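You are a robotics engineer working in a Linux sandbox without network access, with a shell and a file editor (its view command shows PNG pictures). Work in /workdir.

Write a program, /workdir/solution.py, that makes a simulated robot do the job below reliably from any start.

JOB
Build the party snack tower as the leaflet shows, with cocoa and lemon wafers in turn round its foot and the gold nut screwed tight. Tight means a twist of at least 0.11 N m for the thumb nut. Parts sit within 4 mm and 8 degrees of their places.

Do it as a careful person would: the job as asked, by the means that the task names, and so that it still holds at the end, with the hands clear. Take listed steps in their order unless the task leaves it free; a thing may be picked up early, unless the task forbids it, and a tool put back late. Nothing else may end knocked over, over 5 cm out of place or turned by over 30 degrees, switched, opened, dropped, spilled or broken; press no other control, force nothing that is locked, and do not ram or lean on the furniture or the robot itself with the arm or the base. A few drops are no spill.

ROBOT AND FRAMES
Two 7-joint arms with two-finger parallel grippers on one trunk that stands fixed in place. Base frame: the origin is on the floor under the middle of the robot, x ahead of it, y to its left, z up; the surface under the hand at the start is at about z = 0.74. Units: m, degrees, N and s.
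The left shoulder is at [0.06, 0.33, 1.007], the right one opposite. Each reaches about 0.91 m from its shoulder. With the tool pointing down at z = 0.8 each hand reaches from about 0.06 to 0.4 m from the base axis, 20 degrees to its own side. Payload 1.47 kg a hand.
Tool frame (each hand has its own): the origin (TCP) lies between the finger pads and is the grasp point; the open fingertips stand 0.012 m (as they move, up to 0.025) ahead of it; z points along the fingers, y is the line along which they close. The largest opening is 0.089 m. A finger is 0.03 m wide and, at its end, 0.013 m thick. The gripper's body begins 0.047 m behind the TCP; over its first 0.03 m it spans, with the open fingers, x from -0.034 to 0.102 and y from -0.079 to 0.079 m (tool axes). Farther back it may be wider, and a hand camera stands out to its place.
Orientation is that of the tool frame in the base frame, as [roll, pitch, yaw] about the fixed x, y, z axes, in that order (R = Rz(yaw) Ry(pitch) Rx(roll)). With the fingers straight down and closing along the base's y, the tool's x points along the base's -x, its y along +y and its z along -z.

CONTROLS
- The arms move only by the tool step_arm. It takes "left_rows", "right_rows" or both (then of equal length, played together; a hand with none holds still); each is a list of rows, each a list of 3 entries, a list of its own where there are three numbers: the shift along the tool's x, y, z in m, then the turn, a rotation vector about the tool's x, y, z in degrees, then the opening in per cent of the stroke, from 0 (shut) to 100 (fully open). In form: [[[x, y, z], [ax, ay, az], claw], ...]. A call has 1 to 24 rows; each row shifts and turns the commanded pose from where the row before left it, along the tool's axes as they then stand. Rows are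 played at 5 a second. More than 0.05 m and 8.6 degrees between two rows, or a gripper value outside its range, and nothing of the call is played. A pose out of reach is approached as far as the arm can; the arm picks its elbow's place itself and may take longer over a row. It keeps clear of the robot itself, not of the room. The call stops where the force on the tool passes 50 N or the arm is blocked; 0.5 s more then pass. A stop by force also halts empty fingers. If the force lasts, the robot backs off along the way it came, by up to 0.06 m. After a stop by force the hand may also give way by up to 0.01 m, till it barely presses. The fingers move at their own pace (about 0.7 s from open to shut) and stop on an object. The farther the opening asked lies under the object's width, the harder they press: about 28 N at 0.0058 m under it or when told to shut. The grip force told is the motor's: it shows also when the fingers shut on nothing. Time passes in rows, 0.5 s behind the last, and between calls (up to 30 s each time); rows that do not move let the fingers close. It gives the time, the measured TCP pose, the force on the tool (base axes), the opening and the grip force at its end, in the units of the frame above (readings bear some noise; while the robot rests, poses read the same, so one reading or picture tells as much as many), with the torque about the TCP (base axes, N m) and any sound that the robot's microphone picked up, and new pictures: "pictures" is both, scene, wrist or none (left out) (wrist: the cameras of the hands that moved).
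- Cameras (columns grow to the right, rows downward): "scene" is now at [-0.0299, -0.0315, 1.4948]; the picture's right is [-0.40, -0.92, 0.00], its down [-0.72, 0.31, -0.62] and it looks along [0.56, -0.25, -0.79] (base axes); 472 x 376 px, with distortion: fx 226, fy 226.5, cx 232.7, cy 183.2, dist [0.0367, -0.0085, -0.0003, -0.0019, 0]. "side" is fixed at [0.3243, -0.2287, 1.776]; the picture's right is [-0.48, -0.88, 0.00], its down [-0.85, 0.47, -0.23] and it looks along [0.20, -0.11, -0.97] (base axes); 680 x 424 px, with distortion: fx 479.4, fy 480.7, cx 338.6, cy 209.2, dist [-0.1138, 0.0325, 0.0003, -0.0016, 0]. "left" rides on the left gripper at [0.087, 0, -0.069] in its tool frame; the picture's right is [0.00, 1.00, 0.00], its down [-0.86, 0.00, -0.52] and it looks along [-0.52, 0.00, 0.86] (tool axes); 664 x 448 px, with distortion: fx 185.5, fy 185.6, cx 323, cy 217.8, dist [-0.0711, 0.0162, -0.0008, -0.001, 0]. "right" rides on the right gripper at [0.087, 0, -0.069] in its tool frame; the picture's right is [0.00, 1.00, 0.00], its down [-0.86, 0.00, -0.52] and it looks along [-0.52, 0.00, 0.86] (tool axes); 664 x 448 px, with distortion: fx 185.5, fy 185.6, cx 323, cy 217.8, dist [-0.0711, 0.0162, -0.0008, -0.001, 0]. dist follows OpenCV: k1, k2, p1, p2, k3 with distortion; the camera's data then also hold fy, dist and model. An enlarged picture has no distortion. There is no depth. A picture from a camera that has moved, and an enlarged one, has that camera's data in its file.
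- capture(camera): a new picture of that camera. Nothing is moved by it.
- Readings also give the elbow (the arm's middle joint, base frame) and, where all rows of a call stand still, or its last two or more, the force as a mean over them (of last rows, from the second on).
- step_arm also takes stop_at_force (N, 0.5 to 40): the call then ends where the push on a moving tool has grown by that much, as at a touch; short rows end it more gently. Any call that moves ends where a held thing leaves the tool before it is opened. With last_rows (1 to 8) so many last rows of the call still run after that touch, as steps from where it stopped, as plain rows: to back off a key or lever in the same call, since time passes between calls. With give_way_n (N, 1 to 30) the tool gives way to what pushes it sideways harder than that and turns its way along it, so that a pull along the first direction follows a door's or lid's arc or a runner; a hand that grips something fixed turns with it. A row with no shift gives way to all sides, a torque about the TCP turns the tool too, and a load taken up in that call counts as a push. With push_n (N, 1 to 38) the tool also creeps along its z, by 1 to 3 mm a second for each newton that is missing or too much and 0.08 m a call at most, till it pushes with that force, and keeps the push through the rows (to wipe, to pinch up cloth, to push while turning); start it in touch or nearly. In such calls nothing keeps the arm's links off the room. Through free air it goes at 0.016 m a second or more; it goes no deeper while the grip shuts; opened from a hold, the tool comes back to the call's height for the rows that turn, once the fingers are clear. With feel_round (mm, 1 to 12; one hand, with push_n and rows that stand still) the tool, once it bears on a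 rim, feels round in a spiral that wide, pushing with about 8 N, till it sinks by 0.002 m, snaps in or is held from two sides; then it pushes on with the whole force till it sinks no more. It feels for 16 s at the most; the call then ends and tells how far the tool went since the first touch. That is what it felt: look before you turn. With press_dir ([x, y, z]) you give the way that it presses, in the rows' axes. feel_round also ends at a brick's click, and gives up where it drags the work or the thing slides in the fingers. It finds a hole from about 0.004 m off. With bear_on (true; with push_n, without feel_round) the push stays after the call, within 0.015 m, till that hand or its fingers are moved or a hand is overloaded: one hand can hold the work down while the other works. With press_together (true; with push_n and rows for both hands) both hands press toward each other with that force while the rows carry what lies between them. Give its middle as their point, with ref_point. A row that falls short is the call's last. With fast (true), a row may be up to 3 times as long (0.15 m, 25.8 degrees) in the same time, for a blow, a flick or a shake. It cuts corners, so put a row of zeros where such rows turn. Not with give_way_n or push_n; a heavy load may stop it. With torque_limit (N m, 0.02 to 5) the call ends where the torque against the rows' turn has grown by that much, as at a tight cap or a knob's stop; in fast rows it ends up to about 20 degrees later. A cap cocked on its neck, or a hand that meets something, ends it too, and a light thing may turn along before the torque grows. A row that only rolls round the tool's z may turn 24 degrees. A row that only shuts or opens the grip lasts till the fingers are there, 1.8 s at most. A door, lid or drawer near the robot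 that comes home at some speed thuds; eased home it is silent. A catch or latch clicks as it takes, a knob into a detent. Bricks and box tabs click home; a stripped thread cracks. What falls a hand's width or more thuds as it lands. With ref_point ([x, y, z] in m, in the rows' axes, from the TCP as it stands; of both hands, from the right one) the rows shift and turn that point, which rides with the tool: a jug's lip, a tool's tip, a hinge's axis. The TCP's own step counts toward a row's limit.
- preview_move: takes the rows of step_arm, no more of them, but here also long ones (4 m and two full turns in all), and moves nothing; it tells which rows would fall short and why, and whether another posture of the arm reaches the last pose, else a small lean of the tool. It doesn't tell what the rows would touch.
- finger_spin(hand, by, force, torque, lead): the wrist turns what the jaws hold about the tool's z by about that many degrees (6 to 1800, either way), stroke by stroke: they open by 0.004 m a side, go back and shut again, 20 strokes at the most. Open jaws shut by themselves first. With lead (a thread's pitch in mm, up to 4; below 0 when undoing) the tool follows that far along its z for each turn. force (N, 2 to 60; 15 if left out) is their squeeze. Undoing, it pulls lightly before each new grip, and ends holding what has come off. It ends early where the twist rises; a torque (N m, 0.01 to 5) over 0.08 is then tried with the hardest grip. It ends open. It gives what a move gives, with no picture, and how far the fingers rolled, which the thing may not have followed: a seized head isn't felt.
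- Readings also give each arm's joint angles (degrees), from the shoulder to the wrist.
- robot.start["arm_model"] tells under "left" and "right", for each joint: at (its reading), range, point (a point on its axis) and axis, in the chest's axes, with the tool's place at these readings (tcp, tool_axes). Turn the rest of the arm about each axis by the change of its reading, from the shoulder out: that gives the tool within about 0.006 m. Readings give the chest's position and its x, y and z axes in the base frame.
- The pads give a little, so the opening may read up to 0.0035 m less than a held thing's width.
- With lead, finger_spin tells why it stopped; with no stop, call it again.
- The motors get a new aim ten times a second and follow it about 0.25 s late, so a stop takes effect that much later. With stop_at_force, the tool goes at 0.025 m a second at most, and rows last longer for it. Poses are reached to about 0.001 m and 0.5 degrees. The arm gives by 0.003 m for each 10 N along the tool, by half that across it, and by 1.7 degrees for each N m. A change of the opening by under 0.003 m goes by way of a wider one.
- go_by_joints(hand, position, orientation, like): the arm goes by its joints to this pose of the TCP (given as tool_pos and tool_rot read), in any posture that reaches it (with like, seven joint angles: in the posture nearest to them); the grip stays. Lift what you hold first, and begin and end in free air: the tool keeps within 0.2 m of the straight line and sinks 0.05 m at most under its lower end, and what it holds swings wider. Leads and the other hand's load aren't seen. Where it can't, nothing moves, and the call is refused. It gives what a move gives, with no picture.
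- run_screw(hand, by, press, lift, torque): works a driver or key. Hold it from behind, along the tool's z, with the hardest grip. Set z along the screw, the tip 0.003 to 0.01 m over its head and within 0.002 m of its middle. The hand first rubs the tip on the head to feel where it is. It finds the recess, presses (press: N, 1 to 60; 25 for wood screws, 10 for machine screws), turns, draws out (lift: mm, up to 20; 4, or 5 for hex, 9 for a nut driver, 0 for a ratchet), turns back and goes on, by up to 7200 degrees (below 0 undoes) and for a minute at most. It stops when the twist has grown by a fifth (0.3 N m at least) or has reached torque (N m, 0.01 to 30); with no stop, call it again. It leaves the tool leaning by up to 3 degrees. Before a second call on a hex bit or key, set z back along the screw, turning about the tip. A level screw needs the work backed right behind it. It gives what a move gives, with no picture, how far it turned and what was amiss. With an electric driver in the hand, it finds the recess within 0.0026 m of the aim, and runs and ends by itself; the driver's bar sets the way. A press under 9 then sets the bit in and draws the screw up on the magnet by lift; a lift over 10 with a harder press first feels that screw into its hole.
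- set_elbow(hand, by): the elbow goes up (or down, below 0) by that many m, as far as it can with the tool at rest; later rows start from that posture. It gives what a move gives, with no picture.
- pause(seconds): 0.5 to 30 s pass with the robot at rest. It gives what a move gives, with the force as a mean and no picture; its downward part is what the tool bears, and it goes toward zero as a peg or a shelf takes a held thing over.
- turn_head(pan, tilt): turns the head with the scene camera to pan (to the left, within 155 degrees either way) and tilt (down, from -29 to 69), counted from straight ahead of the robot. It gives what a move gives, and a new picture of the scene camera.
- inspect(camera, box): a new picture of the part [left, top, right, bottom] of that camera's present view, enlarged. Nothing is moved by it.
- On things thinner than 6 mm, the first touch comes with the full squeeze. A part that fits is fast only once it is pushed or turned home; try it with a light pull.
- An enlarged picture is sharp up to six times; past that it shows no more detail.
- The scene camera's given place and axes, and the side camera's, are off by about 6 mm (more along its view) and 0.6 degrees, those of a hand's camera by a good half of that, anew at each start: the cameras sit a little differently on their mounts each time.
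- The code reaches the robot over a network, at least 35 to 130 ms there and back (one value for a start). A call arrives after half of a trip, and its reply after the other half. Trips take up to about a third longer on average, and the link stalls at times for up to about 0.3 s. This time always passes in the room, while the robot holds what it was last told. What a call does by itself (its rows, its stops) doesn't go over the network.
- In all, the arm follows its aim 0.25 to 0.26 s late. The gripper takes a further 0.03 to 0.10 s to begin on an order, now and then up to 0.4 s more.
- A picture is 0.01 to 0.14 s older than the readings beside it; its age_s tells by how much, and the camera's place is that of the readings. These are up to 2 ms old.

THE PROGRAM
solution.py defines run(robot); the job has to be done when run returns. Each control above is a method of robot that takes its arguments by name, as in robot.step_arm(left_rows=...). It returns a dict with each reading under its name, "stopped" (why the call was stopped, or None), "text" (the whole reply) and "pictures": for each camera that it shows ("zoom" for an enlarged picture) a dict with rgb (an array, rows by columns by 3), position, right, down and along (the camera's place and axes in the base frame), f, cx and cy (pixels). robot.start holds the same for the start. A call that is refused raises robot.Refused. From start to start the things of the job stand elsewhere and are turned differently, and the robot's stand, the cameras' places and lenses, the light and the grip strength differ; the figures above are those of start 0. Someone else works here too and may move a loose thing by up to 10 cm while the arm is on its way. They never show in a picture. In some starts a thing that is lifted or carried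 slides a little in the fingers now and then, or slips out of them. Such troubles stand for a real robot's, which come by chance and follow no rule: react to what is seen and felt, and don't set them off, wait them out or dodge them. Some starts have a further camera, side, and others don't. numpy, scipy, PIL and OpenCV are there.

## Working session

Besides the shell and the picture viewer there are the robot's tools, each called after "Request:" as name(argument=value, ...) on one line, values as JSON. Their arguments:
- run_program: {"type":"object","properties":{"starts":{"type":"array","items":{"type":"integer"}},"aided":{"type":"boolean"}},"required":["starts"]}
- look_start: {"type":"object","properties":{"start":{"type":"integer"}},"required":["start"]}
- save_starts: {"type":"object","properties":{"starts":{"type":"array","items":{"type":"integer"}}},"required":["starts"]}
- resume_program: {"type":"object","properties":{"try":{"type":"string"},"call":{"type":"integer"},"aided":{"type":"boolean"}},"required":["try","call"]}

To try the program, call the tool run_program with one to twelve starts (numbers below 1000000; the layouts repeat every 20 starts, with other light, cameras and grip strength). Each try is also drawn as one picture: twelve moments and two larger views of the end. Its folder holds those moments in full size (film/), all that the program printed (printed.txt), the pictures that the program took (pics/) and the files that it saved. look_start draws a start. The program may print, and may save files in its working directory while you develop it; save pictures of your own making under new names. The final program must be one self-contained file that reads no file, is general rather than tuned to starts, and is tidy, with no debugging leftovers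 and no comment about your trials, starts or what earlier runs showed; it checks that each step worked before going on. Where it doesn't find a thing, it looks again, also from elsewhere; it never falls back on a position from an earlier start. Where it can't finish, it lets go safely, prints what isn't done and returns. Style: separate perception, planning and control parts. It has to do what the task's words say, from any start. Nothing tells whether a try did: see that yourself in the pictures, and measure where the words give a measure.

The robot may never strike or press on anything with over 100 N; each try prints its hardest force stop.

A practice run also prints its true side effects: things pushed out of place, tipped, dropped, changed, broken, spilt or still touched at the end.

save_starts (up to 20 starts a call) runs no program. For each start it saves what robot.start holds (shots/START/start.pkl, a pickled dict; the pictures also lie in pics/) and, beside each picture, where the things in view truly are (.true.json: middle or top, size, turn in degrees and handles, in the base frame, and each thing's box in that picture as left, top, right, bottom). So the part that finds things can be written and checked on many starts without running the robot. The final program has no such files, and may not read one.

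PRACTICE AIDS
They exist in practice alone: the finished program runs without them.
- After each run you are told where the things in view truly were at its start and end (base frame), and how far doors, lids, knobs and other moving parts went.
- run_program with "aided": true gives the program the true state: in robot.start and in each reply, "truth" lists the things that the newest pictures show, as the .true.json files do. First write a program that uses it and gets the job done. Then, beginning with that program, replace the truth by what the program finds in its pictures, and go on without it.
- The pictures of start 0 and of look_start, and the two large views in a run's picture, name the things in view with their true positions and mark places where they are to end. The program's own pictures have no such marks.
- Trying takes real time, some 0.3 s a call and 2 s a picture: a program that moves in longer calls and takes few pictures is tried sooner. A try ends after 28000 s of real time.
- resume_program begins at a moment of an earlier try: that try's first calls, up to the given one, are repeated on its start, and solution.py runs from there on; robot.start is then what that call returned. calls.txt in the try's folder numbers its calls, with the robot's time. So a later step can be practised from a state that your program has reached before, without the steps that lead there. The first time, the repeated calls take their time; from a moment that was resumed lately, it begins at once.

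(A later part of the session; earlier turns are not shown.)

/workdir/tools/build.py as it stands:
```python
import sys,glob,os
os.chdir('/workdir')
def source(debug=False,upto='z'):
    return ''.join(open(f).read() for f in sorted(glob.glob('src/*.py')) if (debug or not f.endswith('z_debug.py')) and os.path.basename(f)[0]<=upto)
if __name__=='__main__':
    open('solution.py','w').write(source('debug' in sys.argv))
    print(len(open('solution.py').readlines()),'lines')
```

```bash
cd /workdir; cat src/c_perception.py | sed -n 1,330p
```

```text
# ======================================================================================================
# Perception
# ======================================================================================================

# Colours as log(red / green), log(blue / green) and log(green), each less that of the table's wood.
PALETTE = {
    "wood": [(-0.06, 0.06, 0.22), (0, 0, 0), (0.02, -0.02, -0.25), (0.04, -0.06, -0.5), (0.02, -0.15, -0.05)],
    "white": [(-0.22, 0.32, 0.6), (-0.22, 0.31, 0.35), (-0.22, 0.31, 0.1), (-0.21, 0.3, -0.3)],
    "card": [(-0.14, 0.22, 0.4), (-0.14, 0.22, 0.15)],
    "pink": [(0.42, 0.49, -0.48), (0.25, 0.42, -0.26), (0.42, 0.45, -1.2)],
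    "red": [(1.0, 0.24, -1.05), (0.65, 0.15, -0.7), (0.9, 0.2, -1.6)],
    "brown": [(0.06, 0.08, -0.43), (0.12, 0, -0.7)],
    "cocoa": [(0.04, 0.23, -0.46), (0.18, 0.02, -0.95), (0.08, 0.2, -0.9), (0.2, 0.08, -1.3)],
    "yellow": [(-0.05, -0.6, 0.27), (-0.03, -0.55, -0.1), (-0.1, -0.35, 0.55), (-0.02, -1.0, 0.1)],
    "gold": [(0.14, -0.55, -0.4), (0.2, -1.04, -0.45), (0.2, -0.7, -0.9)],
    "copper": [(0.6, -0.6, -0.9), (0.45, -0.3, -0.7), (0.6, -0.4, -1.3)],
    "blue": [(-0.38, 0.64, -0.82), (-0.28, 0.5, -0.45), (-0.38, 0.64, -1.4), (-0.5, 0.62, -0.2)],
    "black": [(-0.2, 0.3, -1.0), (-0.2, 0.3, -1.6)],
}
OPPONENTS = np.array([[1, -1, 0], [0, -1, 1], [0, 1, 0]], np.float32)
# How far a fit may shift (m) and turn (radians) a part from where it was expected.
ON_TABLE = np.array([0.008, 0.008, 0, 0, 0, 0.2])
UNDER_TOWER = np.array([0.008, 0.008, 0.001, 0, 0, 0.12])
ON_POST = np.array([0, 0, 0.0005, 0.035, 0.035, 0.06])
SUNK = np.array([0, 0.0015, 0.0015, 0.01, 0, 0.02])
SHIFTED = np.array([0.004, 0.0015, 0.0015, 0.01, 0.012, 0.02])
SWUNG = np.array([0.004, 0.0015, 0.004, 0.02, 0.12, 0.02])
PINCHED = np.array([0.002, 0.001, 0.002, 0.05, 0.05, 0.07])
TWISTED = np.array([0.001, 0.001, 0.001, 0.01, 0.01, 0.2])
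UNSETTLED = np.array([0.004, 0.004, 0.004, 0.1, 0.1, 0.1])
PROPPED = np.array([0.007, 0.007, 0.005, 0.2, 0.2, 0.2])
# Parts that the fingers do not square up, and how they may sit in them.
WOBBLES = {LARGE_COLLAR: PINCHED, SMALL_COLLAR: PINCHED, TIER: TWISTED}
RESTARTS = [shift(*offset) @ turn(Z, yaw) for offset in [(0, 0), *polygon(0.013, 4)] for yaw in (0, -28, 28)]
# Agreement above which a fit is beyond doubt, shows a new part, confirms a known one, and below which that is gone.
CLEAR, FOUND, SURE, GONE = 0.58, 0.47, 0.38, 0.27
SOUGHT = (TIER, LARGE_COLLAR, SMALL_COLLAR, LEMON, COCOA, ROLL, NUT, HOLDER, STAR, POST)
DRAWS = np.r_[np.zeros((1, 6)), qmc.Sobol(6, seed=0).random(1024) * 2 - 1]


class Camera:
    """How a hand camera really sits on its mount, and the colour in which it shows the table."""

    def __init__(self):
        self.correction, self.wood = np.eye(4), None


def camera_pose(picture):
    return pose_of(picture["position"], np.c_[picture["right"], picture["down"], picture["along"]])


class View:
    """One picture of a hand camera, with the hand and its load as they stood in it."""

    def __init__(self, picture, camera, hand):
        self.camera, self.hand, self.load = camera, hand, []
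        self.mount = camera_pose(picture)
        self.focal, self.centre = picture["f"], np.array([picture["cx"], picture["cy"]]) - 0.5
        self.size = np.array(picture["rgb"].shape[1::-1])
        self.image = cv2.GaussianBlur(picture["rgb"].astype(np.float32), (0, 0), 0.7) + 8
        self.colours = cv2.transform(np.log(self.image), OPPONENTS)
        if camera.wood is None:
            sample = self.colours[::4, ::4].reshape(-1, 3)
            warmth = sample[:, 0] - sample[:, 1]
            camera.wood = np.median(sample[np.abs(warmth - np.percentile(warmth, 72)) < 0.18], 0)

    @property
    def pose(self):
        return self.mount @ self.camera.correction

    def labels(self):
        """For each pixel, the number of the nearest colour of the palette."""
        weights = np.array([3, 2, 0.7], np.float32)
        shades = np.vstack(list(PALETTE.values())).astype(np.float32) * weights
        numbers = np.repeat(np.arange(len(PALETTE)), [len(entry) for entry in PALETTE.values()]).astype(np.uint8)
        pixels = ((self.colours - self.camera.wood) * weights).reshape(-1, 3)
        return numbers[(2 * pixels @ shades.T - (shades ** 2).sum(1)).argmax(1)].reshape(self.colours.shape[:2])

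    def tint(self, colours):
        return np.array([colours.get(name, 0) for name in PALETTE], np.float32)[self.labels]

    def likeness(self, shape, known):
        """For each pixel, how much it looks like the shape while none of the known parts accounts for it.

        The post has the table's colour; it is told by its sharp edges.
        """
        covered = np.zeros(self.labels.shape, np.float32)
        for part in known:
            pixels = self.project(carry(part.pose, part.shape.cloud))
            columns, rows = pixels[((pixels > 0) & (pixels < self.size)).all(1)].astype(int).T
            covered[rows, columns] = 1
        if shape is not POST:
            return self.tint(shape.colours) * (1 - cv2.dilate(covered, np.ones((3, 3))))
        wooden = cv2.erode(self.tint(shape.colours) * (1 - covered), np.ones((7, 7)))
        fine, coarse = (cv2.GaussianBlur(self.colours[..., 2], (0, 0), blur) for blur in (0.7, 1.6))
        sharpness = np.abs(fine - coarse)
        seams = np.clip((sharpness - 3 * np.median(sharpness)) / 0.008, 0, 1) * wooden
        return cv2.morphologyEx(cv2.blur(seams, (3, 3)), cv2.MORPH_CLOSE, np.ones((13, 13)))

    def project(self, points):
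        pose = self.pose
        local = (points - pose[:3, 3]) @ pose[:3, :3]
        return self.focal * local[:, :2] / np.maximum(local[:, 2:], 1e-3) + self.centre

    def shows(self, points, blockers):
        """Which of the points lie in the picture and behind neither the hand nor one of the blockers."""
        pixels, eye = self.project(points), self.pose[:3, 3]
        inside = ((pixels > 4) & (pixels < self.size - 5)).all(1)
        return unhidden(eye, points, [self.hand] + self.load + blockers, inside)

    def flatten(self, image, chart, height):
        """The image as it falls on a level plane over the chart."""
        lens = np.array([[self.focal, 0, self.centre[0]], [0, self.focal, self.centre[1]], [0, 0, 1]])
        plane = np.array([[0, chart.cell, chart.low[0]], [chart.cell, 0, chart.low[1]], [0, 0, height], [0, 0, 1]])
        return cv2.warpPerspective(image, lens @ inverse(self.pose)[:3] @ plane, chart.size[::-1],
                                   flags=cv2.INTER_LINEAR | cv2.WARP_INVERSE_MAP)


def unhidden(eye, points, blockers, wanted):
    rays, wanted = unit(points - eye), wanted.copy()
    for part in blockers:
        towards = part.middle - eye
        near = np.flatnonzero(wanted & (towards @ towards - (rays @ towards) ** 2 < part.shape.radius ** 2))
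        if len(near):
            wanted[near] = part.thickness(eye, points[near]) < 0.0004
    return wanted


def facing_edges(part, eye):
    """Points on the part's edges and outlines as seen from the eye, and their directions."""
    edges = part.shape.edges
    sight = carry(inverse(part.pose), eye[None]) - edges[:, :3]
    edges = edges[(sight * edges[:, 6:9]).sum(1) * (sight * edges[:, 9:]).sum(1) <= 0]
    return carry(part.pose, edges[:, :3]), edges[:, 3:6] @ part.pose[:3, :3].T


class Trace:
    """The edges that a view should show of a part, and the contrast that it does show across each."""
    STEP = 0.5

    def __init__(self, part, view, others):
        points, directions = facing_edges(part, view.pose[:3, 3])
        shown = view.shows(points, [part] + others)
        self.view, self.points = view, points[shown]
        self.pixels = view.project(self.points)
        self.along = unit(view.project(self.points + 1e-4 * directions[shown]) - self.pixels)
        self.across = self.along[:, ::-1] * [1, -1]
        self.slopes = np.stack([((view.project(self.points + 1e-5 * axis) - self.pixels) * self.across).sum(1)
                                for axis in (X, Y, Z)], 1) / 1e-5
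        self.grain = max(1.0, 0.0005 * view.focal / np.linalg.norm(part.middle - view.pose[:3, 3]))

    def jacobian(self, frame):
        """Pixels by which each edge moves for a twist of the part in the given frame."""
        return np.c_[self.slopes @ frame[:3, :3], np.cross(self.points - frame[:3, 3], self.slopes) @ frame[:3, :3]]

    def ridges(self, reach):
        """Offsets across the edges, how clearly an edge shows at each, and the finer place of that edge."""
        offsets = np.arange(-reach - 1.5, reach + 1.6, self.STEP)
        spots = self.pixels[:, None] + offsets[:, None] * self.across[:, None]
        profile = sum(cv2.remap(self.view.image, (spots + side * self.along[:, None]).astype(np.float32), None,
                                cv2.INTER_LINEAR, borderMode=cv2.BORDER_REPLICATE) for side in (-1.5, 0, 1.5))
        steps = cv2.transform((profile[:, 4:] - profile[:, :-4]) / profile.mean(1, keepdims=True), OPPONENTS)
        contrast = np.sqrt(steps ** 2 @ np.ones(3, np.float32))
        before, here, after = contrast[:, :-2], contrast[:, 1:-1], contrast[:, 2:]
        clarity = ((here >= before) & (here > after)) * here ** 2 / (here ** 2 + 0.06 ** 2)
        finer = 0.5 * self.STEP * (before - after) / np.minimum(before - 2 * here + after, -1e-6)
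        return offsets[3:-3], clarity.astype(np.float32), finer

    def nearest(self, reach):
        """Offset and clarity of the best edge near each expected one; the reach widens in close views."""
        reach = round(2 * reach * self.grain) / 2
        offsets, clarity, finer = self.ridges(reach)
        rows, best = np.arange(len(clarity)), (clarity * np.exp(-(offsets / reach) ** 2)).argmax(1)
        return offsets[best] + finer[rows, best].clip(-0.5, 0.5), clarity[rows, best]


def traces(parts, views, others):
    found = [Trace(part, view, [other for other in parts + others if other is not part])
             for part in parts for view in views]
    return [trace for trace in found if len(trace.points) >= 4]


def best_draw(found, frame, spread):
    """Of many twists within the spread, the one that lays the most edges on edges of the pictures."""
    draws, total = DRAWS * spread, 0
    for trace in found:
        moves = (trace.jacobian(frame) @ draws.T).astype(np.float32)
        reach = int(np.clip(np.abs(moves).max(), 4, 45))
        offsets, clarity, _ = trace.ridges(reach)
        blur = max(0.7, moves.std() / 5) / Trace.STEP
        sharp, wide = (cv2.GaussianBlur(clarity, (0, 1), scale * blur) * 2.5 * blur for scale in (1, 3))
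        columns = ((moves + reach) / Trace.STEP + 0.5).clip(0, len(offsets) - 1).astype(np.int32)
        total = total + np.take_along_axis(np.minimum(sharp, 1) - np.minimum(wide, 1), columns, 1).sum(0)
    return draws[np.argmax(total - 0.04 * total.max() * DRAWS ** 2 @ (spread > 0))]


def best_step(found, frame, spread, moved, reach):
    """The twist that best closes the gaps to the nearest edges, with outliers weighed down."""
    slopes = np.vstack([trace.jacobian(frame) for trace in found]) * spread
    gaps, clarity = (np.concatenate(column) for column in zip(*[trace.nearest(reach) for trace in found]))
    step, prior = np.zeros(6), 6.0
    for _ in range(8):
        weights = clarity / (1 + ((slopes @ step - gaps) / (0.25 * reach)) ** 2)
        step = np.linalg.solve(slopes.T @ (slopes * weights[:, None]) + prior * np.eye(6),
                               slopes.T @ (weights * gaps) - prior * moved / np.maximum(spread, 1e-9))
    return step * spread


def align(parts, views, others, spread, frame=None):
    """Moves the parts as one, within the spread (m and radians in the frame), until their edges match the views."""
    frame = shift(*parts[0].middle) if frame is None else frame
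    moved = np.zeros(6)
    for share, reach in ((1, 0), (0.35, 0), (0, 3), (0, 2)):
        found = traces(parts, views, others)
        if not found:
            return
        step = best_step(found, frame, spread, moved, reach) if reach else best_draw(found, frame, share * spread)
        moved += step * (spread > 0)
        motion = frame @ twists(step)[0] @ inverse(frame)
        frame = motion @ frame
        for part in parts:
            part.pose = motion @ part.pose


def edge_matches(part, views, others):
    """For each point on the edges that the views should show of the part, how well they do, from 0 to 1."""
    matches = [np.zeros(0)]
    for trace in traces([part], views, others):
        gaps, clarity = trace.nearest(2)
        matches.append(clarity * np.exp(-(gaps / trace.grain) ** 2))
    return np.concatenate(matches)


def evidence(part, views, others):
    """The matches of the part's edges, weighed down where the views do not show its colours."""
    others = [other for other in others if other is not part]
    core, tints = carry(part.pose, part.shape.core), [[0.5]]
    for view in views:
        columns, rows = view.project(core[view.shows(core, others)]).round().astype(int).T
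        tints.append(np.array([part.shape.colours.get(name, 0) for name in PALETTE])[view.labels[rows, columns]])
    return edge_matches(part, views, others) * min(1, np.concatenate(tints).mean() / 0.5)


def agreement(part, views, others):
    """How well the views show the part at its pose, from 0 to 1; None if they cannot tell."""
    matches = evidence(part, views, others)
    return float(matches.mean()) if len(matches) >= 25 else None


def calibrate(camera, base, views, others):
    """Finds how the camera sits on its mount from views of the base, and the base's pose with it."""
    for spread in (np.array([0.012, 0.012, 0.006, 0, 0, 0.1]), np.array([0.002, 0.002, 0.002, 0.01, 0.01, 0.02])):
        matches = []
        for view in views:
            seen = Part(BASE, base.pose)
            align([seen], [view], others, spread)
            if (agreement(seen, [view], others) or 0) > SURE:
                trace = Trace(seen, view, others)
                gaps, clarity = trace.nearest(2)
                matches.append((view, carry(inverse(seen.pose), trace.points), trace.across,
                                trace.pixels + gaps[:, None] * trace.across, clarity / np.hypot(1, 2 * gaps)))
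        start = base.pose

        def misfit(values):
            camera.correction = twists(values[:6])[0]
            base.pose = shift(*values[6:9]) @ start @ turn(Z, np.degrees(values[9]))
            errors = [((view.project(carry(base.pose, points)) - pixels) * across).sum(1) * weights
                      for view, points, across, pixels, weights in matches]
            return np.concatenate(errors + [values / np.array([0.002] * 3 + [0.004] * 3 + [0.02] * 3 + [0.2])])
        misfit(least_squares(misfit, np.zeros(10), x_scale=1e-3, max_nfev=20).x)


class Chart:
    """A grid over a piece of the table; rows run along x and columns along y."""

    def __init__(self, low, high, cell):
        self.low, self.cell = np.array(low, float), cell
        self.size = tuple(int(count) for count in (np.array(high) - self.low) / cell)

    def index(self, points):
        cells = ((points[..., :2] - self.low.astype(points.dtype)) / self.cell + 0.5).astype(np.int32)
        return cells[..., 0].clip(0, self.size[0] - 1), cells[..., 1].clip(0, self.size[1] - 1)

    def place(self, row, column):
        return self.low + self.cell * np.array([row, column])


def votes(views, images, chart, heights):
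    """For each height, the mean of what the views' images hold on the lines of sight through each cell."""
    sums = np.zeros((len(heights), *chart.size, 2), np.float32)
    for view, image in zip(views, images):
        image = cv2.blur(np.dstack([image, 1 - view.tint({"black": 1})]), (2, 2))
        sums += [view.flatten(image, chart, height) for height in heights]
    return sums[..., 0] / (sums[..., 1] + 0.3)


def colour_votes(views, colour, chart, height):
    return votes(views, [view.tint({colour: 1}) for view in views], chart, [height])[0]


def peaks(score, count):
    """The cells of the highest peaks."""
    rows, columns = np.nonzero((score == cv2.dilate(score, np.ones((9, 9)))) & (score > 0.25))
    return sorted(zip(rows, columns), key=lambda cell: -score[cell])[:count]


def candidates(shape, rest, views, likenesses, chart, table, field, count):
    """Poses on the field at which the views look like the shape within it, but neither beside nor above it."""
    heights = carry(rest, shape.corners)[:, 2]
    levels = heights.min() + np.ptp(heights) * np.array([0.3, 0.6, 0.92])
    maps = votes(views, likenesses, chart, table + np.r_[levels, heights.max() + 0.025])
    half = int(shape.radius / chart.cell) + 4
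    cells = np.stack(np.mgrid[-half:half + 1, -half:half + 1], -1).reshape(-1, 2) * chart.cell
    period = 360 / shape.symmetry if tilt(rest) % 180 < 1 else 360
    yaws, scores = np.arange(0, period, min(15, 0.6 / shape.radius)), []
    for yaw in yaws:
        score = 0
        for level, shares in zip(levels, maps):
            points = carry(inverse(turn(Z, yaw) @ rest), np.c_[cells, np.full(len(cells), level)])
            inside = shape.contains(points, chart.cell / 3).reshape(2 * half + 1, -1).astype(np.float32)
            around = cv2.dilate(inside, np.ones((7, 7))) - inside
            inside, around = inside / max(inside.sum(), 1), around / max(around.sum(), 1)
            score = score + cv2.filter2D(shares, -1, inside - 0.7 * around)
        scores.append(score - 0.5 * cv2.filter2D(maps[3], -1, inside))
    which = np.argmax(scores, 0)
    return [shift(*chart.place(*cell), table) @ turn(Z, yaws[which[cell]]) @ rest
            for cell in peaks(np.max(scores, 0) * field, count)]
```

```bash
cd /workdir; cat src/c_perception.py | sed -n 331,610p
```

```text
def pink_rings(views, chart, table):
    """Poses at which the views show the pink flange of the base."""
    radii = np.hypot(*np.mgrid[-40:41, -40:41]) * chart.cell
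    flange, around = (radii > 0.076) & (radii < 0.085), (radii > 0.09) & (radii < 0.1)
    shares = colour_votes(views, "pink", chart, table + 0.012)
    score = cv2.filter2D(shares, -1, flange / flange.sum() - around / around.sum())
    return [shift(*chart.place(*cell), table) for cell in peaks(score, 1)]


def overlap(first, second):
    """Whether two parts would fill the same space."""
    return any(one.shape.contains(carry(inverse(one.pose) @ other.pose, other.shape.core)).mean() > 0.15
               for one, other in ((first, second), (second, first)))


def closest_views(views, point, count=4):
    """The views that have the point in the picture, the nearest first."""
    having = [view for view in views if view.shows(point[None], [])[0]]
    return sorted(having, key=lambda view: np.linalg.norm(view.pose[:3, 3] - point))[:count]


def fit_from(shape, pose, views, known, spread):
    part = Part(shape, pose)
    align([part], views, known, spread)
    return agreement(part, views, known) or 0, part


def best_of(fits):
    return max(fits, key=lambda fit: fit[0])


def fit_guesses(shape, poses, views, known, spread=ON_TABLE):
    """Fits the shape from each guessed pose; gives (agreement, part), the best first."""
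    guesses = [Part(shape, pose) for pose in poses]
    fits = [fit_from(shape, guess.pose, closest_views(views, guess.middle), known, spread)
            for guess in guesses if not any(overlap(guess, other) for other in known)]
    return sorted(fits, key=lambda fit: -fit[0])


def polish(fit, views, known, spread=ON_TABLE):
    """Fits a part anew from poses round about, for as long as that makes a doubtful fit better.

    The sides of the holder and of a lying post match even where their ends do not, so these are always in doubt.
    The post is also tried end for end.
    """
    shape = fit[1].shape
    lying_post = shape is POST and tilt(fit[1].pose) > 45
    flips = [np.eye(4), shift(0, 0, POST_SHOULDER) @ turn(X, 180)] if lying_post else [np.eye(4)]
    for _ in range(3):
        score, part = fit
        if score < GONE / 1.3 or (score > CLEAR and not lying_post and shape is not HOLDER):
            break
        near, frame = closest_views(views, part.middle), shift(*part.middle) @ turn(Z, heading(part.pose))
        poses = [frame @ restart @ inverse(frame) @ part.pose @ flip for restart in RESTARTS for flip in flips]
        fit = best_of([fit] + [fit_from(shape, pose, near, known, spread) for pose in poses])
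        if fit[0] < score + 0.02:
            break
    return fit


def distinct(fits):
    """The fits from the best down, without those that a better one overlaps."""
    kept = []
    for score, part in sorted(fits, key=lambda fit: -fit[0]):
        if not any(overlap(part, other) for _, other in kept):
            kept.append((score, part))
    return kept


class Tower:
    """The base and the slots filled so far. The post has play in its socket, and all that it bears leans with it."""

    def __init__(self, pose):
        self.pose, self.lean, self.filled = pose, np.eye(4), []

    def place_of(self, slot):
        return self.pose @ (self.lean if slot.on_post else np.eye(4)) @ slot.pose

    def group(self, on_post):
        parts = [Part(slot.shape, self.place_of(slot)) for slot in self.filled if slot.on_post == on_post]
        return parts if on_post else [Part(BASE, self.pose)] + parts

    @property
    def parts(self):
        return self.group(False) + self.group(True)

    @property
    def top(self):
        return max(part.pose[2, 3] + part.shape.height for part in self.parts)

    def follow(self, views, others):
        """Fits the tower to the views from where it was last seen; tells how well they show it."""
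        foot, crown = self.group(False), self.group(True)
        align(foot + crown, views, others, UNDER_TOWER, self.pose)
        self.pose = foot[0].pose
        if crown:
            align(crown, views, others + foot, ON_POST, crown[0].pose)
            self.lean = inverse(self.pose) @ crown[0].pose @ inverse(self.filled[0].pose)
        return self.agreement(views, others)

    def agreement(self, views, others):
        parts = self.parts
        matches = np.concatenate([evidence(part, views, parts + others) for part in parts])
        return matches.sum() / max(len(matches), 60)

    def search(self, views, chart, table, others):
        """Finds the tower anywhere on the chart; tells whether it did."""
        before = self.pose
        for ring in pink_rings(views, chart, table):
            near, fits = closest_views(views, ring[:3, 3], 3), []
            for yaw in range(-24, 25, 12):
                self.pose = ring @ turn(Z, heading(before) + yaw)
                fits.append((self.follow(near, others), self.pose))
            found = best_of(fits)[1]
            fits = []
            for spin in BASE.spins() if self.filled else [np.eye(4)]:
                self.pose, self.lean = found @ spin, np.eye(4)
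                fits.append((self.agreement(near, others) + 0.01 * np.trace(spin), self.pose))
            self.pose = best_of(fits)[1]
            if self.follow(near, others) > SURE:
                return True
        self.pose, self.lean = before, np.eye(4)
        return False


class Scene:
    """What is known of the table: the tower, the loose parts, the bare wood and what stands behind it all."""

    def __init__(self):
        self.chart, self.table = Chart((0.05, -1.0), (1.1, 0.4), 0.003), 0.74
        self.tower, self.loose, self.first_views = Tower(np.eye(4)), [], []
        self.bare, self.backdrop = np.zeros(self.chart.size, bool), np.full(self.chart.size, POST.height, np.float32)

    def parts(self, but=None):
        return self.tower.parts + [part for part in self.loose if part is not but]

    def having(self, shape):
        return [part for part in self.loose if part.shape is shape]

    def follow_tower(self, views):
        self.tower.pose[2, 3] = self.table
        return (self.tower.follow(views, self.loose) > SURE
                or self.tower.search(views, self.chart, self.table, self.loose))

    def follow(self, part, views):
        """Fits a loose part to the views from where it was last seen; tells how well they show it, if they can."""
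        near, others = closest_views(views, part.middle), self.parts(but=part)
        trial = Part(part.shape, part.pose)
        turnable = part.shape.symmetry < ROUND or 20 < tilt(part.pose) < 160
        align([trial], near, others, 0.5 * ON_TABLE * [1, 1, 1, 1, 1, turnable])
        score = agreement(trial, near, others)
        if score is not None:
            score, trial = polish((score, trial), near, others)
            if score > FOUND:
                part.pose = trial.pose
        return score

    def check(self, parts, views):
        """Fits the parts to the views and forgets those that are gone; tells whether all are still there."""
        scores = [self.follow(part, views) for part in parts]
        gone = [part for part, score in zip(parts, scores) if score is not None and score < GONE]
        self.forget(gone)
        return not gone

    def examine(self, slot, views):
        """The part that the views show in or on the slot, if any, and whether it sits as it should."""
        place = self.tower.place_of(slot)
        others = [part for part in self.parts() if part.shape is not slot.shape or distance(part.pose, place) > 0.01]
        poses = [place @ shift(0, 0, share * slot.depth) for share in (0, 0.5, 1)]
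        if slot.shape in COLLARS:
            angle = np.degrees(slot.depth / slot.shape.radius / 2)
            poses += [poses[1] @ spin @ turn(X, angle) for spin in BASE.spins()]
        fits = fit_guesses(slot.shape, poses, views, others, UNSETTLED)
        if not fits or fits[0][0] < SURE:
            return None, False
        error = inverse(place) @ fits[0][1].pose
        aside = np.linalg.norm(carry(error, slot.shape.middle[None])[0] - slot.shape.middle)
        return fits[0][1], bool(aside < 0.0035 and tilt(error) < (2.5 if slot.shape in COLLARS else 6))

    def likely_poses(self, shape, rests, views, count):
        """Poses in any of the rests at which the views look like the shape."""
        likenesses = [view.likeness(shape, self.parts()) for view in views]
        field = (self.backdrop < 0.04) & np.logical_or.accumulate(self.bare.sum(1) > 15)[:, None]
        return [pose for rest in rests
                for pose in candidates(shape, rest, views, likenesses, self.chart, self.table, field, count)]

    def holder_poses(self, shape, views):
        """The poses in which the shape may stand in the holder, or for the holder itself, under a standing star."""
        if shape is HOLDER:
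            return [star @ spin @ inverse(SEATS_IN_HOLDER[STAR])
                    for star in self.likely_poses(STAR, STAR.rests[:1], views, 2) for spin in STAR.spins()]
        if shape not in SEATS_IN_HOLDER:
            return []
        return [holder.pose @ spin @ SEATS_IN_HOLDER[shape] @ turn(Z, yaw) for holder in self.having(HOLDER)
                for spin in HOLDER.spins() for yaw in range(0, 360 // shape.symmetry, 20)]

    def plausible(self, score, part, views):
        """Whether a new part is well in sight and has room; one that is not upright must not have shown at first."""
        near, known = closest_views(views, part.middle), self.parts()
        if len(near) < 2 or len(edge_matches(part, near, known)) < 60 or any(overlap(part, other) for other in known):
            return False
        before = agreement(part, closest_views(self.first_views, part.middle), []) or 0
        return tilt(part.pose) < 5 or before < 0.7 * score

    def seek(self, shape, count, views, fallen, least):
        """Fits of new parts of the shape: standing, or if they may have fallen, also lying or propped up."""
        known, fits, seats = self.parts(), [], self.holder_poses(shape, views)
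        standing = 0 if seats and shape is not HOLDER else 1
        stages = [(shape.rests[:standing], seats, ON_TABLE, 1.0), (shape.rests[standing:], [], ON_TABLE, 1.0),
                  (shape.tumbles, [], PROPPED, 0.92)]
        for rests, places, spread, belief in stages if fallen and shape is not HOLDER else stages[:1]:
            poses = places + self.likely_poses(shape, rests, views, count + 4)
            guesses = [fit for fit in fit_guesses(shape, poses, views, known, spread) if self.plausible(*fit, views)]
            for guess in distinct(guesses)[:count + 2]:
                score, part = polish(guess, views, known, spread)
                if belief * score > least and self.plausible(score, part, views):
                    fits = distinct(fits + [(belief * score, part)])[:count]
                if sum(score > CLEAR for score, _ in fits) == count:
                    return fits
        return fits

    def missing(self, wanted):
        return [shape for shape in SOUGHT if len(self.having(shape)) < wanted.count(shape)]

    def take_stock(self, views, wanted, fallen=False, least=FOUND):
        """Checks the known parts and seeks the missing ones of the wanted shapes; gives the doubtful finds."""
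        self.check(list(self.loose), views)
        doubtful = []
        for shape in self.missing(wanted):
            fits = self.seek(shape, wanted.count(shape) - len(self.having(shape)), views, fallen, least)
            self.loose += [part for _, part in fits]
            doubtful += [part for score, part in fits if score < CLEAR or 0.01 < tilt(part.pose) % 90 < 89.99]
        return doubtful

    def forget(self, parts):
        self.loose = [part for part in self.loose if part not in parts]

    def map_table(self, views):
        """Marks the bare wood, and the heights of the leaning leaflets and of the wall behind the table."""
        self.first_views = views
        wood, white = (colour_votes(views, colour, self.chart, self.table) for colour in ("wood", "white"))
        self.bare = cv2.morphologyEx(np.uint8(wood > 0.45), cv2.MORPH_OPEN, np.ones((3, 3))) > 0
        xs = self.chart.low[0] + self.chart.cell * np.arange(self.chart.size[0])
        paper = np.uint8(white > 0.55) * (xs > self.tower.pose[0, 3] + 0.1)[:, None]
        paper = cv2.morphologyEx(cv2.dilate(paper, np.ones((1, 7))), cv2.MORPH_OPEN, np.ones((5, 65)))
        paper[np.flatnonzero(self.bare.sum(1) > 15).max():] = 0
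        covered = paper.any(0)
        front = np.percentile(xs[paper.argmax(0)[covered]], 15) if covered.any() else np.inf
        self.backdrop = np.outer(np.clip(2.1 * (xs - front), 0, 0.36), covered)
        self.backdrop[np.flatnonzero(self.bare.sum(1) > 15).max() + 3:] = 1.0


def follow_load(load, view, others):
    """Fits a part in the fingers to the view; it may have slid down, or less likely aside or round, since last seen."""
    tool, fits = view.hand.pose, []
    pads = pose_of(carry(tool, 0.018 * Z[None])[0], np.c_[np.cross(tool[:3, 1], Z), tool[:3, 1], Z])
    changes = [(drop, 0, SUNK, 0.92 if drop else 1) for drop in np.arange(0, 0.025, 0.003)]
    changes += [(0, 0, SHIFTED, 0.85)]
    changes += [(drop, swing, SWUNG, 0.6) for drop in (0, 0.007) for swing in (0, -12, 12, -26, 26)]
    count = max(len(edge_matches(Part(load.shape, tool @ load.pose), [view], others)), 20)
    for drop, swing, spread, belief in changes:
        part = Part(load.shape, raised(pads @ turn(Y, swing) @ inverse(pads) @ tool @ load.pose, -drop))
        for share in (1, 0.3) if load.shape in WOBBLES else (0,):
            align([part], [view], others, np.maximum(spread, share * WOBBLES.get(load.shape, 0)), pads)
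        matches = edge_matches(part, [view], others)
        score = matches.sum() / max(len(matches), count)
        doubt = np.abs(part.pose - tool @ load.pose)[:3, 3] @ [3.0, 3.0, 1.2]
        fits.append((belief * (score - GONE) - doubt, score, part))
    _, score, part = best_of(fits)
    if score > SURE:
        load.pose = inverse(tool) @ part.pose
    view.load = [Part(load.shape, tool @ load.pose)]
    return score
```

```bash
cd /workdir; ls runs/026_start38 runs/027_start38; sed -n '717,757p' runs/026_start38/log.txt | cut -c1-160; grep -n '^ *49[0-9]\|^ *50[0-9]' runs/027_start38/calls.txt | cut -c1-200 | head
```

```text
runs/026_start38:
calls.txt
film
film.png
log.txt
o
pics
printed.txt
s
solution.py
start.pkl
v

runs/027_start38:
calls.txt
film
film.png
log.txt
o
pics
printed.txt
s
solution.py
start.pkl
v
PICK mint roll (400.5 -371.9 749.5 y-18.5 t90.0) tool (379.6 -440.9 771.5 y47.4 t118.9) w 0.02 True
  #485 t987 step_7 z1.1174 e[-0.4 0.2 0.2] r[0.1 -0.0 -0.0] F[0.2, -0.9, 0.5] Tz0.02 w0.0264 
  #486 t993 go_by z0.8747 e[0.4 -0.4 0.0] r F[0.0, -1.4, 0.8] Tz0.00 w0.0264 
  #487 t994 step_1 z0.8747 e[0.5 -0.3 0.0] r[0.1 0.2 -0.1] F[0.0, 0.8, -0.1] Tz-0.03 w0.0323 
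  #488 t995 pause z0.8747 e[0.5 -0.3 0.0] r[0.1 0.2 -0.2] F[0.3, -0.3, 0.5] Tz0.02 w0.0323 
  look #489 f270
   check min:72(0.2)
  #490 t996 step_1 z0.8750 e[-0.2 -0.3 0.3] r[-0.3 -0.2 0.1] F[-0.6, -0.3, -0.4] Tz-0.05 w0.0323 
  #491 t1001 step_21 z0.7752 e[-1.2 -0.0 0.7] r[-0.3 -0.1 0.1] F[-0.5, 0.2, 0.4] Tz0.00 w0.0323 
  #492 t1003 step_6 z0.7711 e[-1.2 -0.0 5.1] r[-0.3 -0.1 0.1] F[0.3, -0.1, -0.6] Tz0.02 w0.0323 STOP 
  #493 t1004 step_2 z0.7736 e[0.0 0.2 -0.0] r[0.1 -0.1 0.0] F[-0.1, -0.5, -0.7] Tz-0.04 w0.0323 
  #494 t1004 step_1 z0.7736 e[0.0 0.2 -0.0] r[0.0 -0.1 0.0] F[0.0, -0.2, 0.2] Tz0.00 w0.0199 
STATE 494 t1004
  #495 t1008 step_10 z0.8831 e[-0.3 -0.4 -0.5] r[0.1 -0.1 0.0] F[-1.3, -0.9, 1.1] Tz0.00 w0.0199 
  #496 t1010 go_by z1.2145 e[0.2 0.1 0.6] r F[-0.1, -0.9, 0.3] Tz-0.01 w0.0199 
  #497 t1015 step_24 z1.0946 e[-0.1 0.5 0.7] r[0.0 0.0 0.2] F[0.2, -0.4, -0.1] Tz0.02 w0.0199 
  #498 t1017 step_6 z1.0645 e[-0.1 -0.0 0.6] r[0.0 0.0 0.2] F[0.4, 0.2, -0.3] Tz0.00 w0.0199 
  #499 t1018 pause z1.0647 e[-0.2 0.1 0.8] r[0.0 0.0 0.2] F[0.5, -0.1, -0.4] Tz0.01 w0.0199 
  look #500 f246
   load 52 moved [0.4 -0.2 0.7] [0.0 -0.0 -0.0]
   tower 53 (407.7 -215.6 740.1 y21.2 t0.0) moved [-0.7 0.3 0.4] lean [0.1 -0.0 0.0]
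  #501 t1022 go_by z1.0761 e[-0.3 -0.1 -0.2] r F[-1.0, 0.3, -0.4] Tz-0.03 w0.0199 
  #502 t1026 step_16 z0.9967 e[0.3 0.0 0.4] r[0.0 0.1 0.1] F[0.4, -0.3, -0.6] Tz0.01 w0.0199 
  #503 t1027 pause z0.9970 e[0.2 0.1 0.7] r[0.0 0.1 0.1] F[-0.3, 0.2, 0.2] Tz-0.02 w0.0199 
  look #504 f335
   load 50 moved [0.2 0.1 0.3] [0.1 0.0 -0.0]
   tower 53 (407.9 -215.3 739.6 y21.2 t0.0) moved [0.2 0.3 -0.0] lean [0.1 -0.1 0.0]
SEAT (366.6 -209.4 892.7 y81.3 t0.1) tool (343.6 -203.4 966.2 y156.3 t150.1)
  #505 t1032 step_1 z0.9957 e[-0.1 0.2 -0.5] r[0.0 0.0 0.1] F[1.0, -0.7, -0.7] Tz-0.01 w0.0199 
  #506 t1034 step_3 z0.9819 e[-0.6 0.3 -0.8] r[0.0 0.0 0.1] F[-0.2, -0.1, -1.0] Tz0.00 w0.0199 
  #507 t1034 pause z0.9819 e[-0.5 0.3 -0.8] r[0.0 0.0 0.1] F[-0.3, -0.7, -0.8] Tz-0.01 w0.0199 
  #508 t1036 step_6 z0.9663 e[0.2 0.2 2.1] r[-0.2 -0.1 -0.2] F[-1.3, 0.8, 2.6] Tz-0.01 w0.0199 
INSERT mint roll True calls 4 [0.4 -0.3 0.1]
  #509 t1037 step_1 z0.9643 e[-0.3 -0.4 0.1] r[-0.2 -0.1 -0.2] F[0.2, -0.3, 0.1] Tz-0.02 w0.0267 
  #510 t1040 step_9 z1.0351 e[0.2 -0.1 0.9] r[-0.3 -0.1 -0.2] F[-0.2, 1.0, 0.4] Tz0.01 w0.0267 
  #511 t1041 pause z1.0349 e[0.2 -0.1 0.7] r[-0.2 -0.1 -0.2] F[-0.1, 0.3, -0.2] Tz0.00 w0.0267 
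  look #512 f288
   tower 56 (407.9 -215.4 739.6 y21.4 t0.0) moved [-0.0 -0.0 -0.1] lean [-0.1 -0.1 -0.7]
   fits mint roll 64 59 51 (366.1 -208.1 892.5 y170.6 t0.1)
EXAM mint roll True [0.0 -0.2 -0.2] tilt 0.3
STATE 512 t1041
490:490 1001.6 s step_arm
491:491 1006.3 s step_arm
492:492 1007.3 s step_arm
493:493 1008.3 s step_arm
494:494 1009.4 s step_arm
495:495 1012.5 s step_arm
496:496 1014.8 s go_by_joints
497:497 1020.2 s step_arm
498:498 1021.9 s step_arm
499:499 1023.0 s pause
```

```bash
cd /workdir; ls runs/027_start38/o runs/027_start38/film | head -60
```

```text
runs/027_start38/film:
00_0s.png
01_36s.png
02_110s.png
03_157s.png
04_228s.png
05_319s.png
06_492s.png
07_723s.png
08_937s.png
09_1095s.png
10_1283s.png
11_1433s.png

runs/027_start38/o:
0541_check.jpg
0552_stock.jpg
0552_tower.jpg
0555_stock.jpg
0559_check.jpg
0578_check.jpg
0587_tower.jpg
0591_tower.jpg
0600_tower.jpg
0611_tower.jpg
0620_tower.jpg
0624_stock.jpg
0628_stock.jpg
0628_tower.jpg
0635_check.jpg
0639_stock.jpg
0639_tower.jpg
0643_stock.jpg
0649_check.jpg
0660_tower.jpg
0665_tower.jpg
0673_tower.jpg
0685_tower.jpg
```

```bash
cd /workdir; python3 -c "
import cv2,glob,numpy as np
fs=sorted(glob.glob('runs/027_start38/o/0552*'))[:1]+sorted(glob.glob('runs/027_start38/o/0591*'))[:1]+sorted(glob.glob('runs/027_start38/o/0600*'))[:1]+sorted(glob.glob('runs/027_start38/o/0685*'))[:1]
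ims=[cv2.resize(cv2.imread(f),(700,472)) for f in fs]
cv2.imwrite('view/a.png',np.vstack([np.hstack(ims[:2]),np.hstack(ims[2:4])]))
print(fs)"
```

```text
['runs/027_start38/o/0552_stock.jpg', 'runs/027_start38/o/0591_tower.jpg', 'runs/027_start38/o/0600_tower.jpg', 'runs/027_start38/o/0685_tower.jpg']
```

View /workdir/view/a.png

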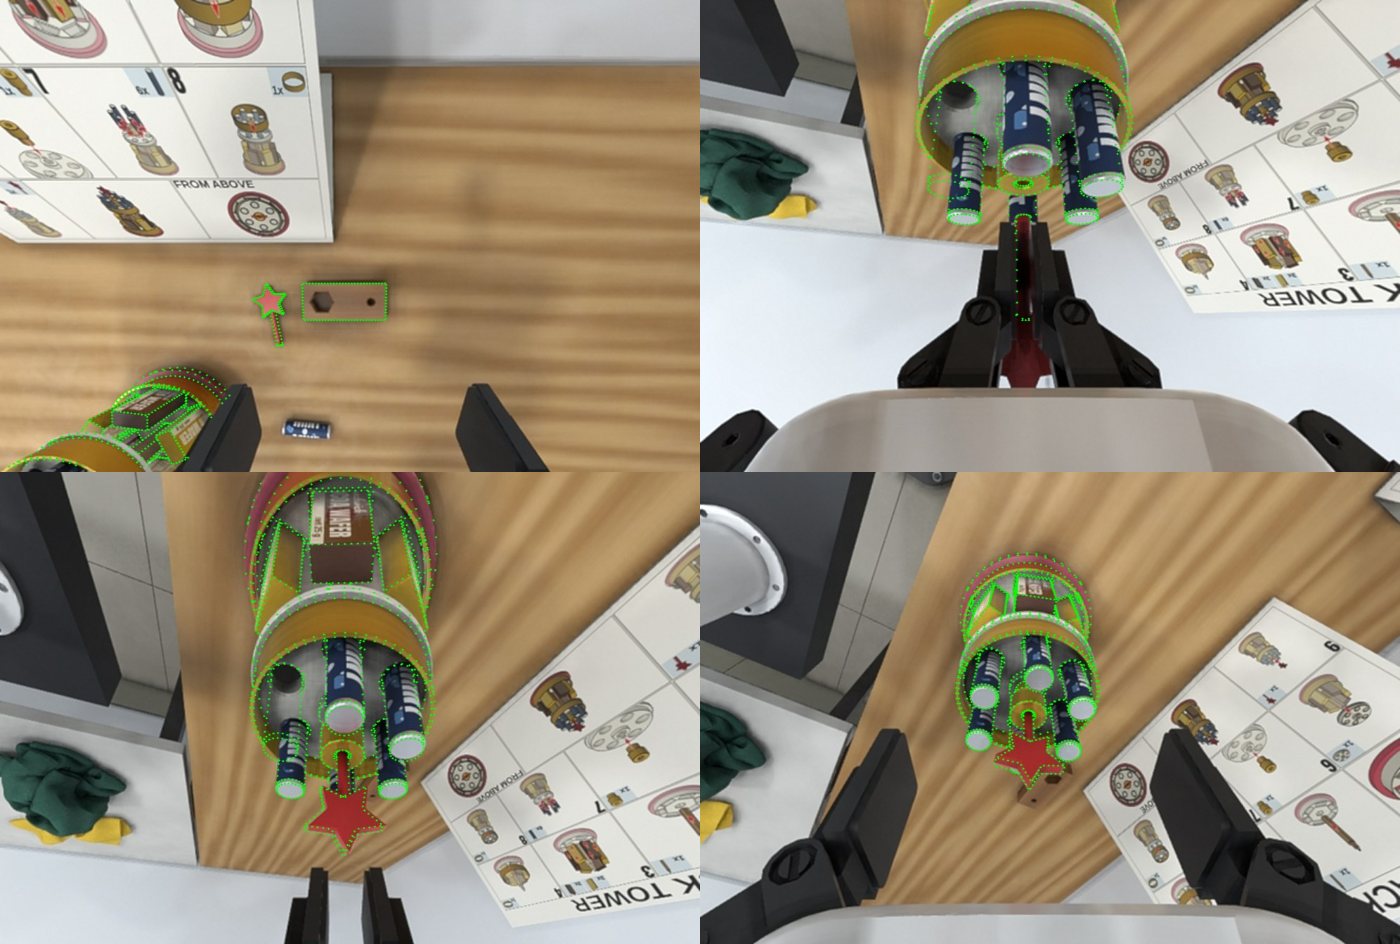

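```bash
cd /workdir; echo '{}' > dev/cfg.json; python3 tools/build.py debug
```

```text
2034 lines
```

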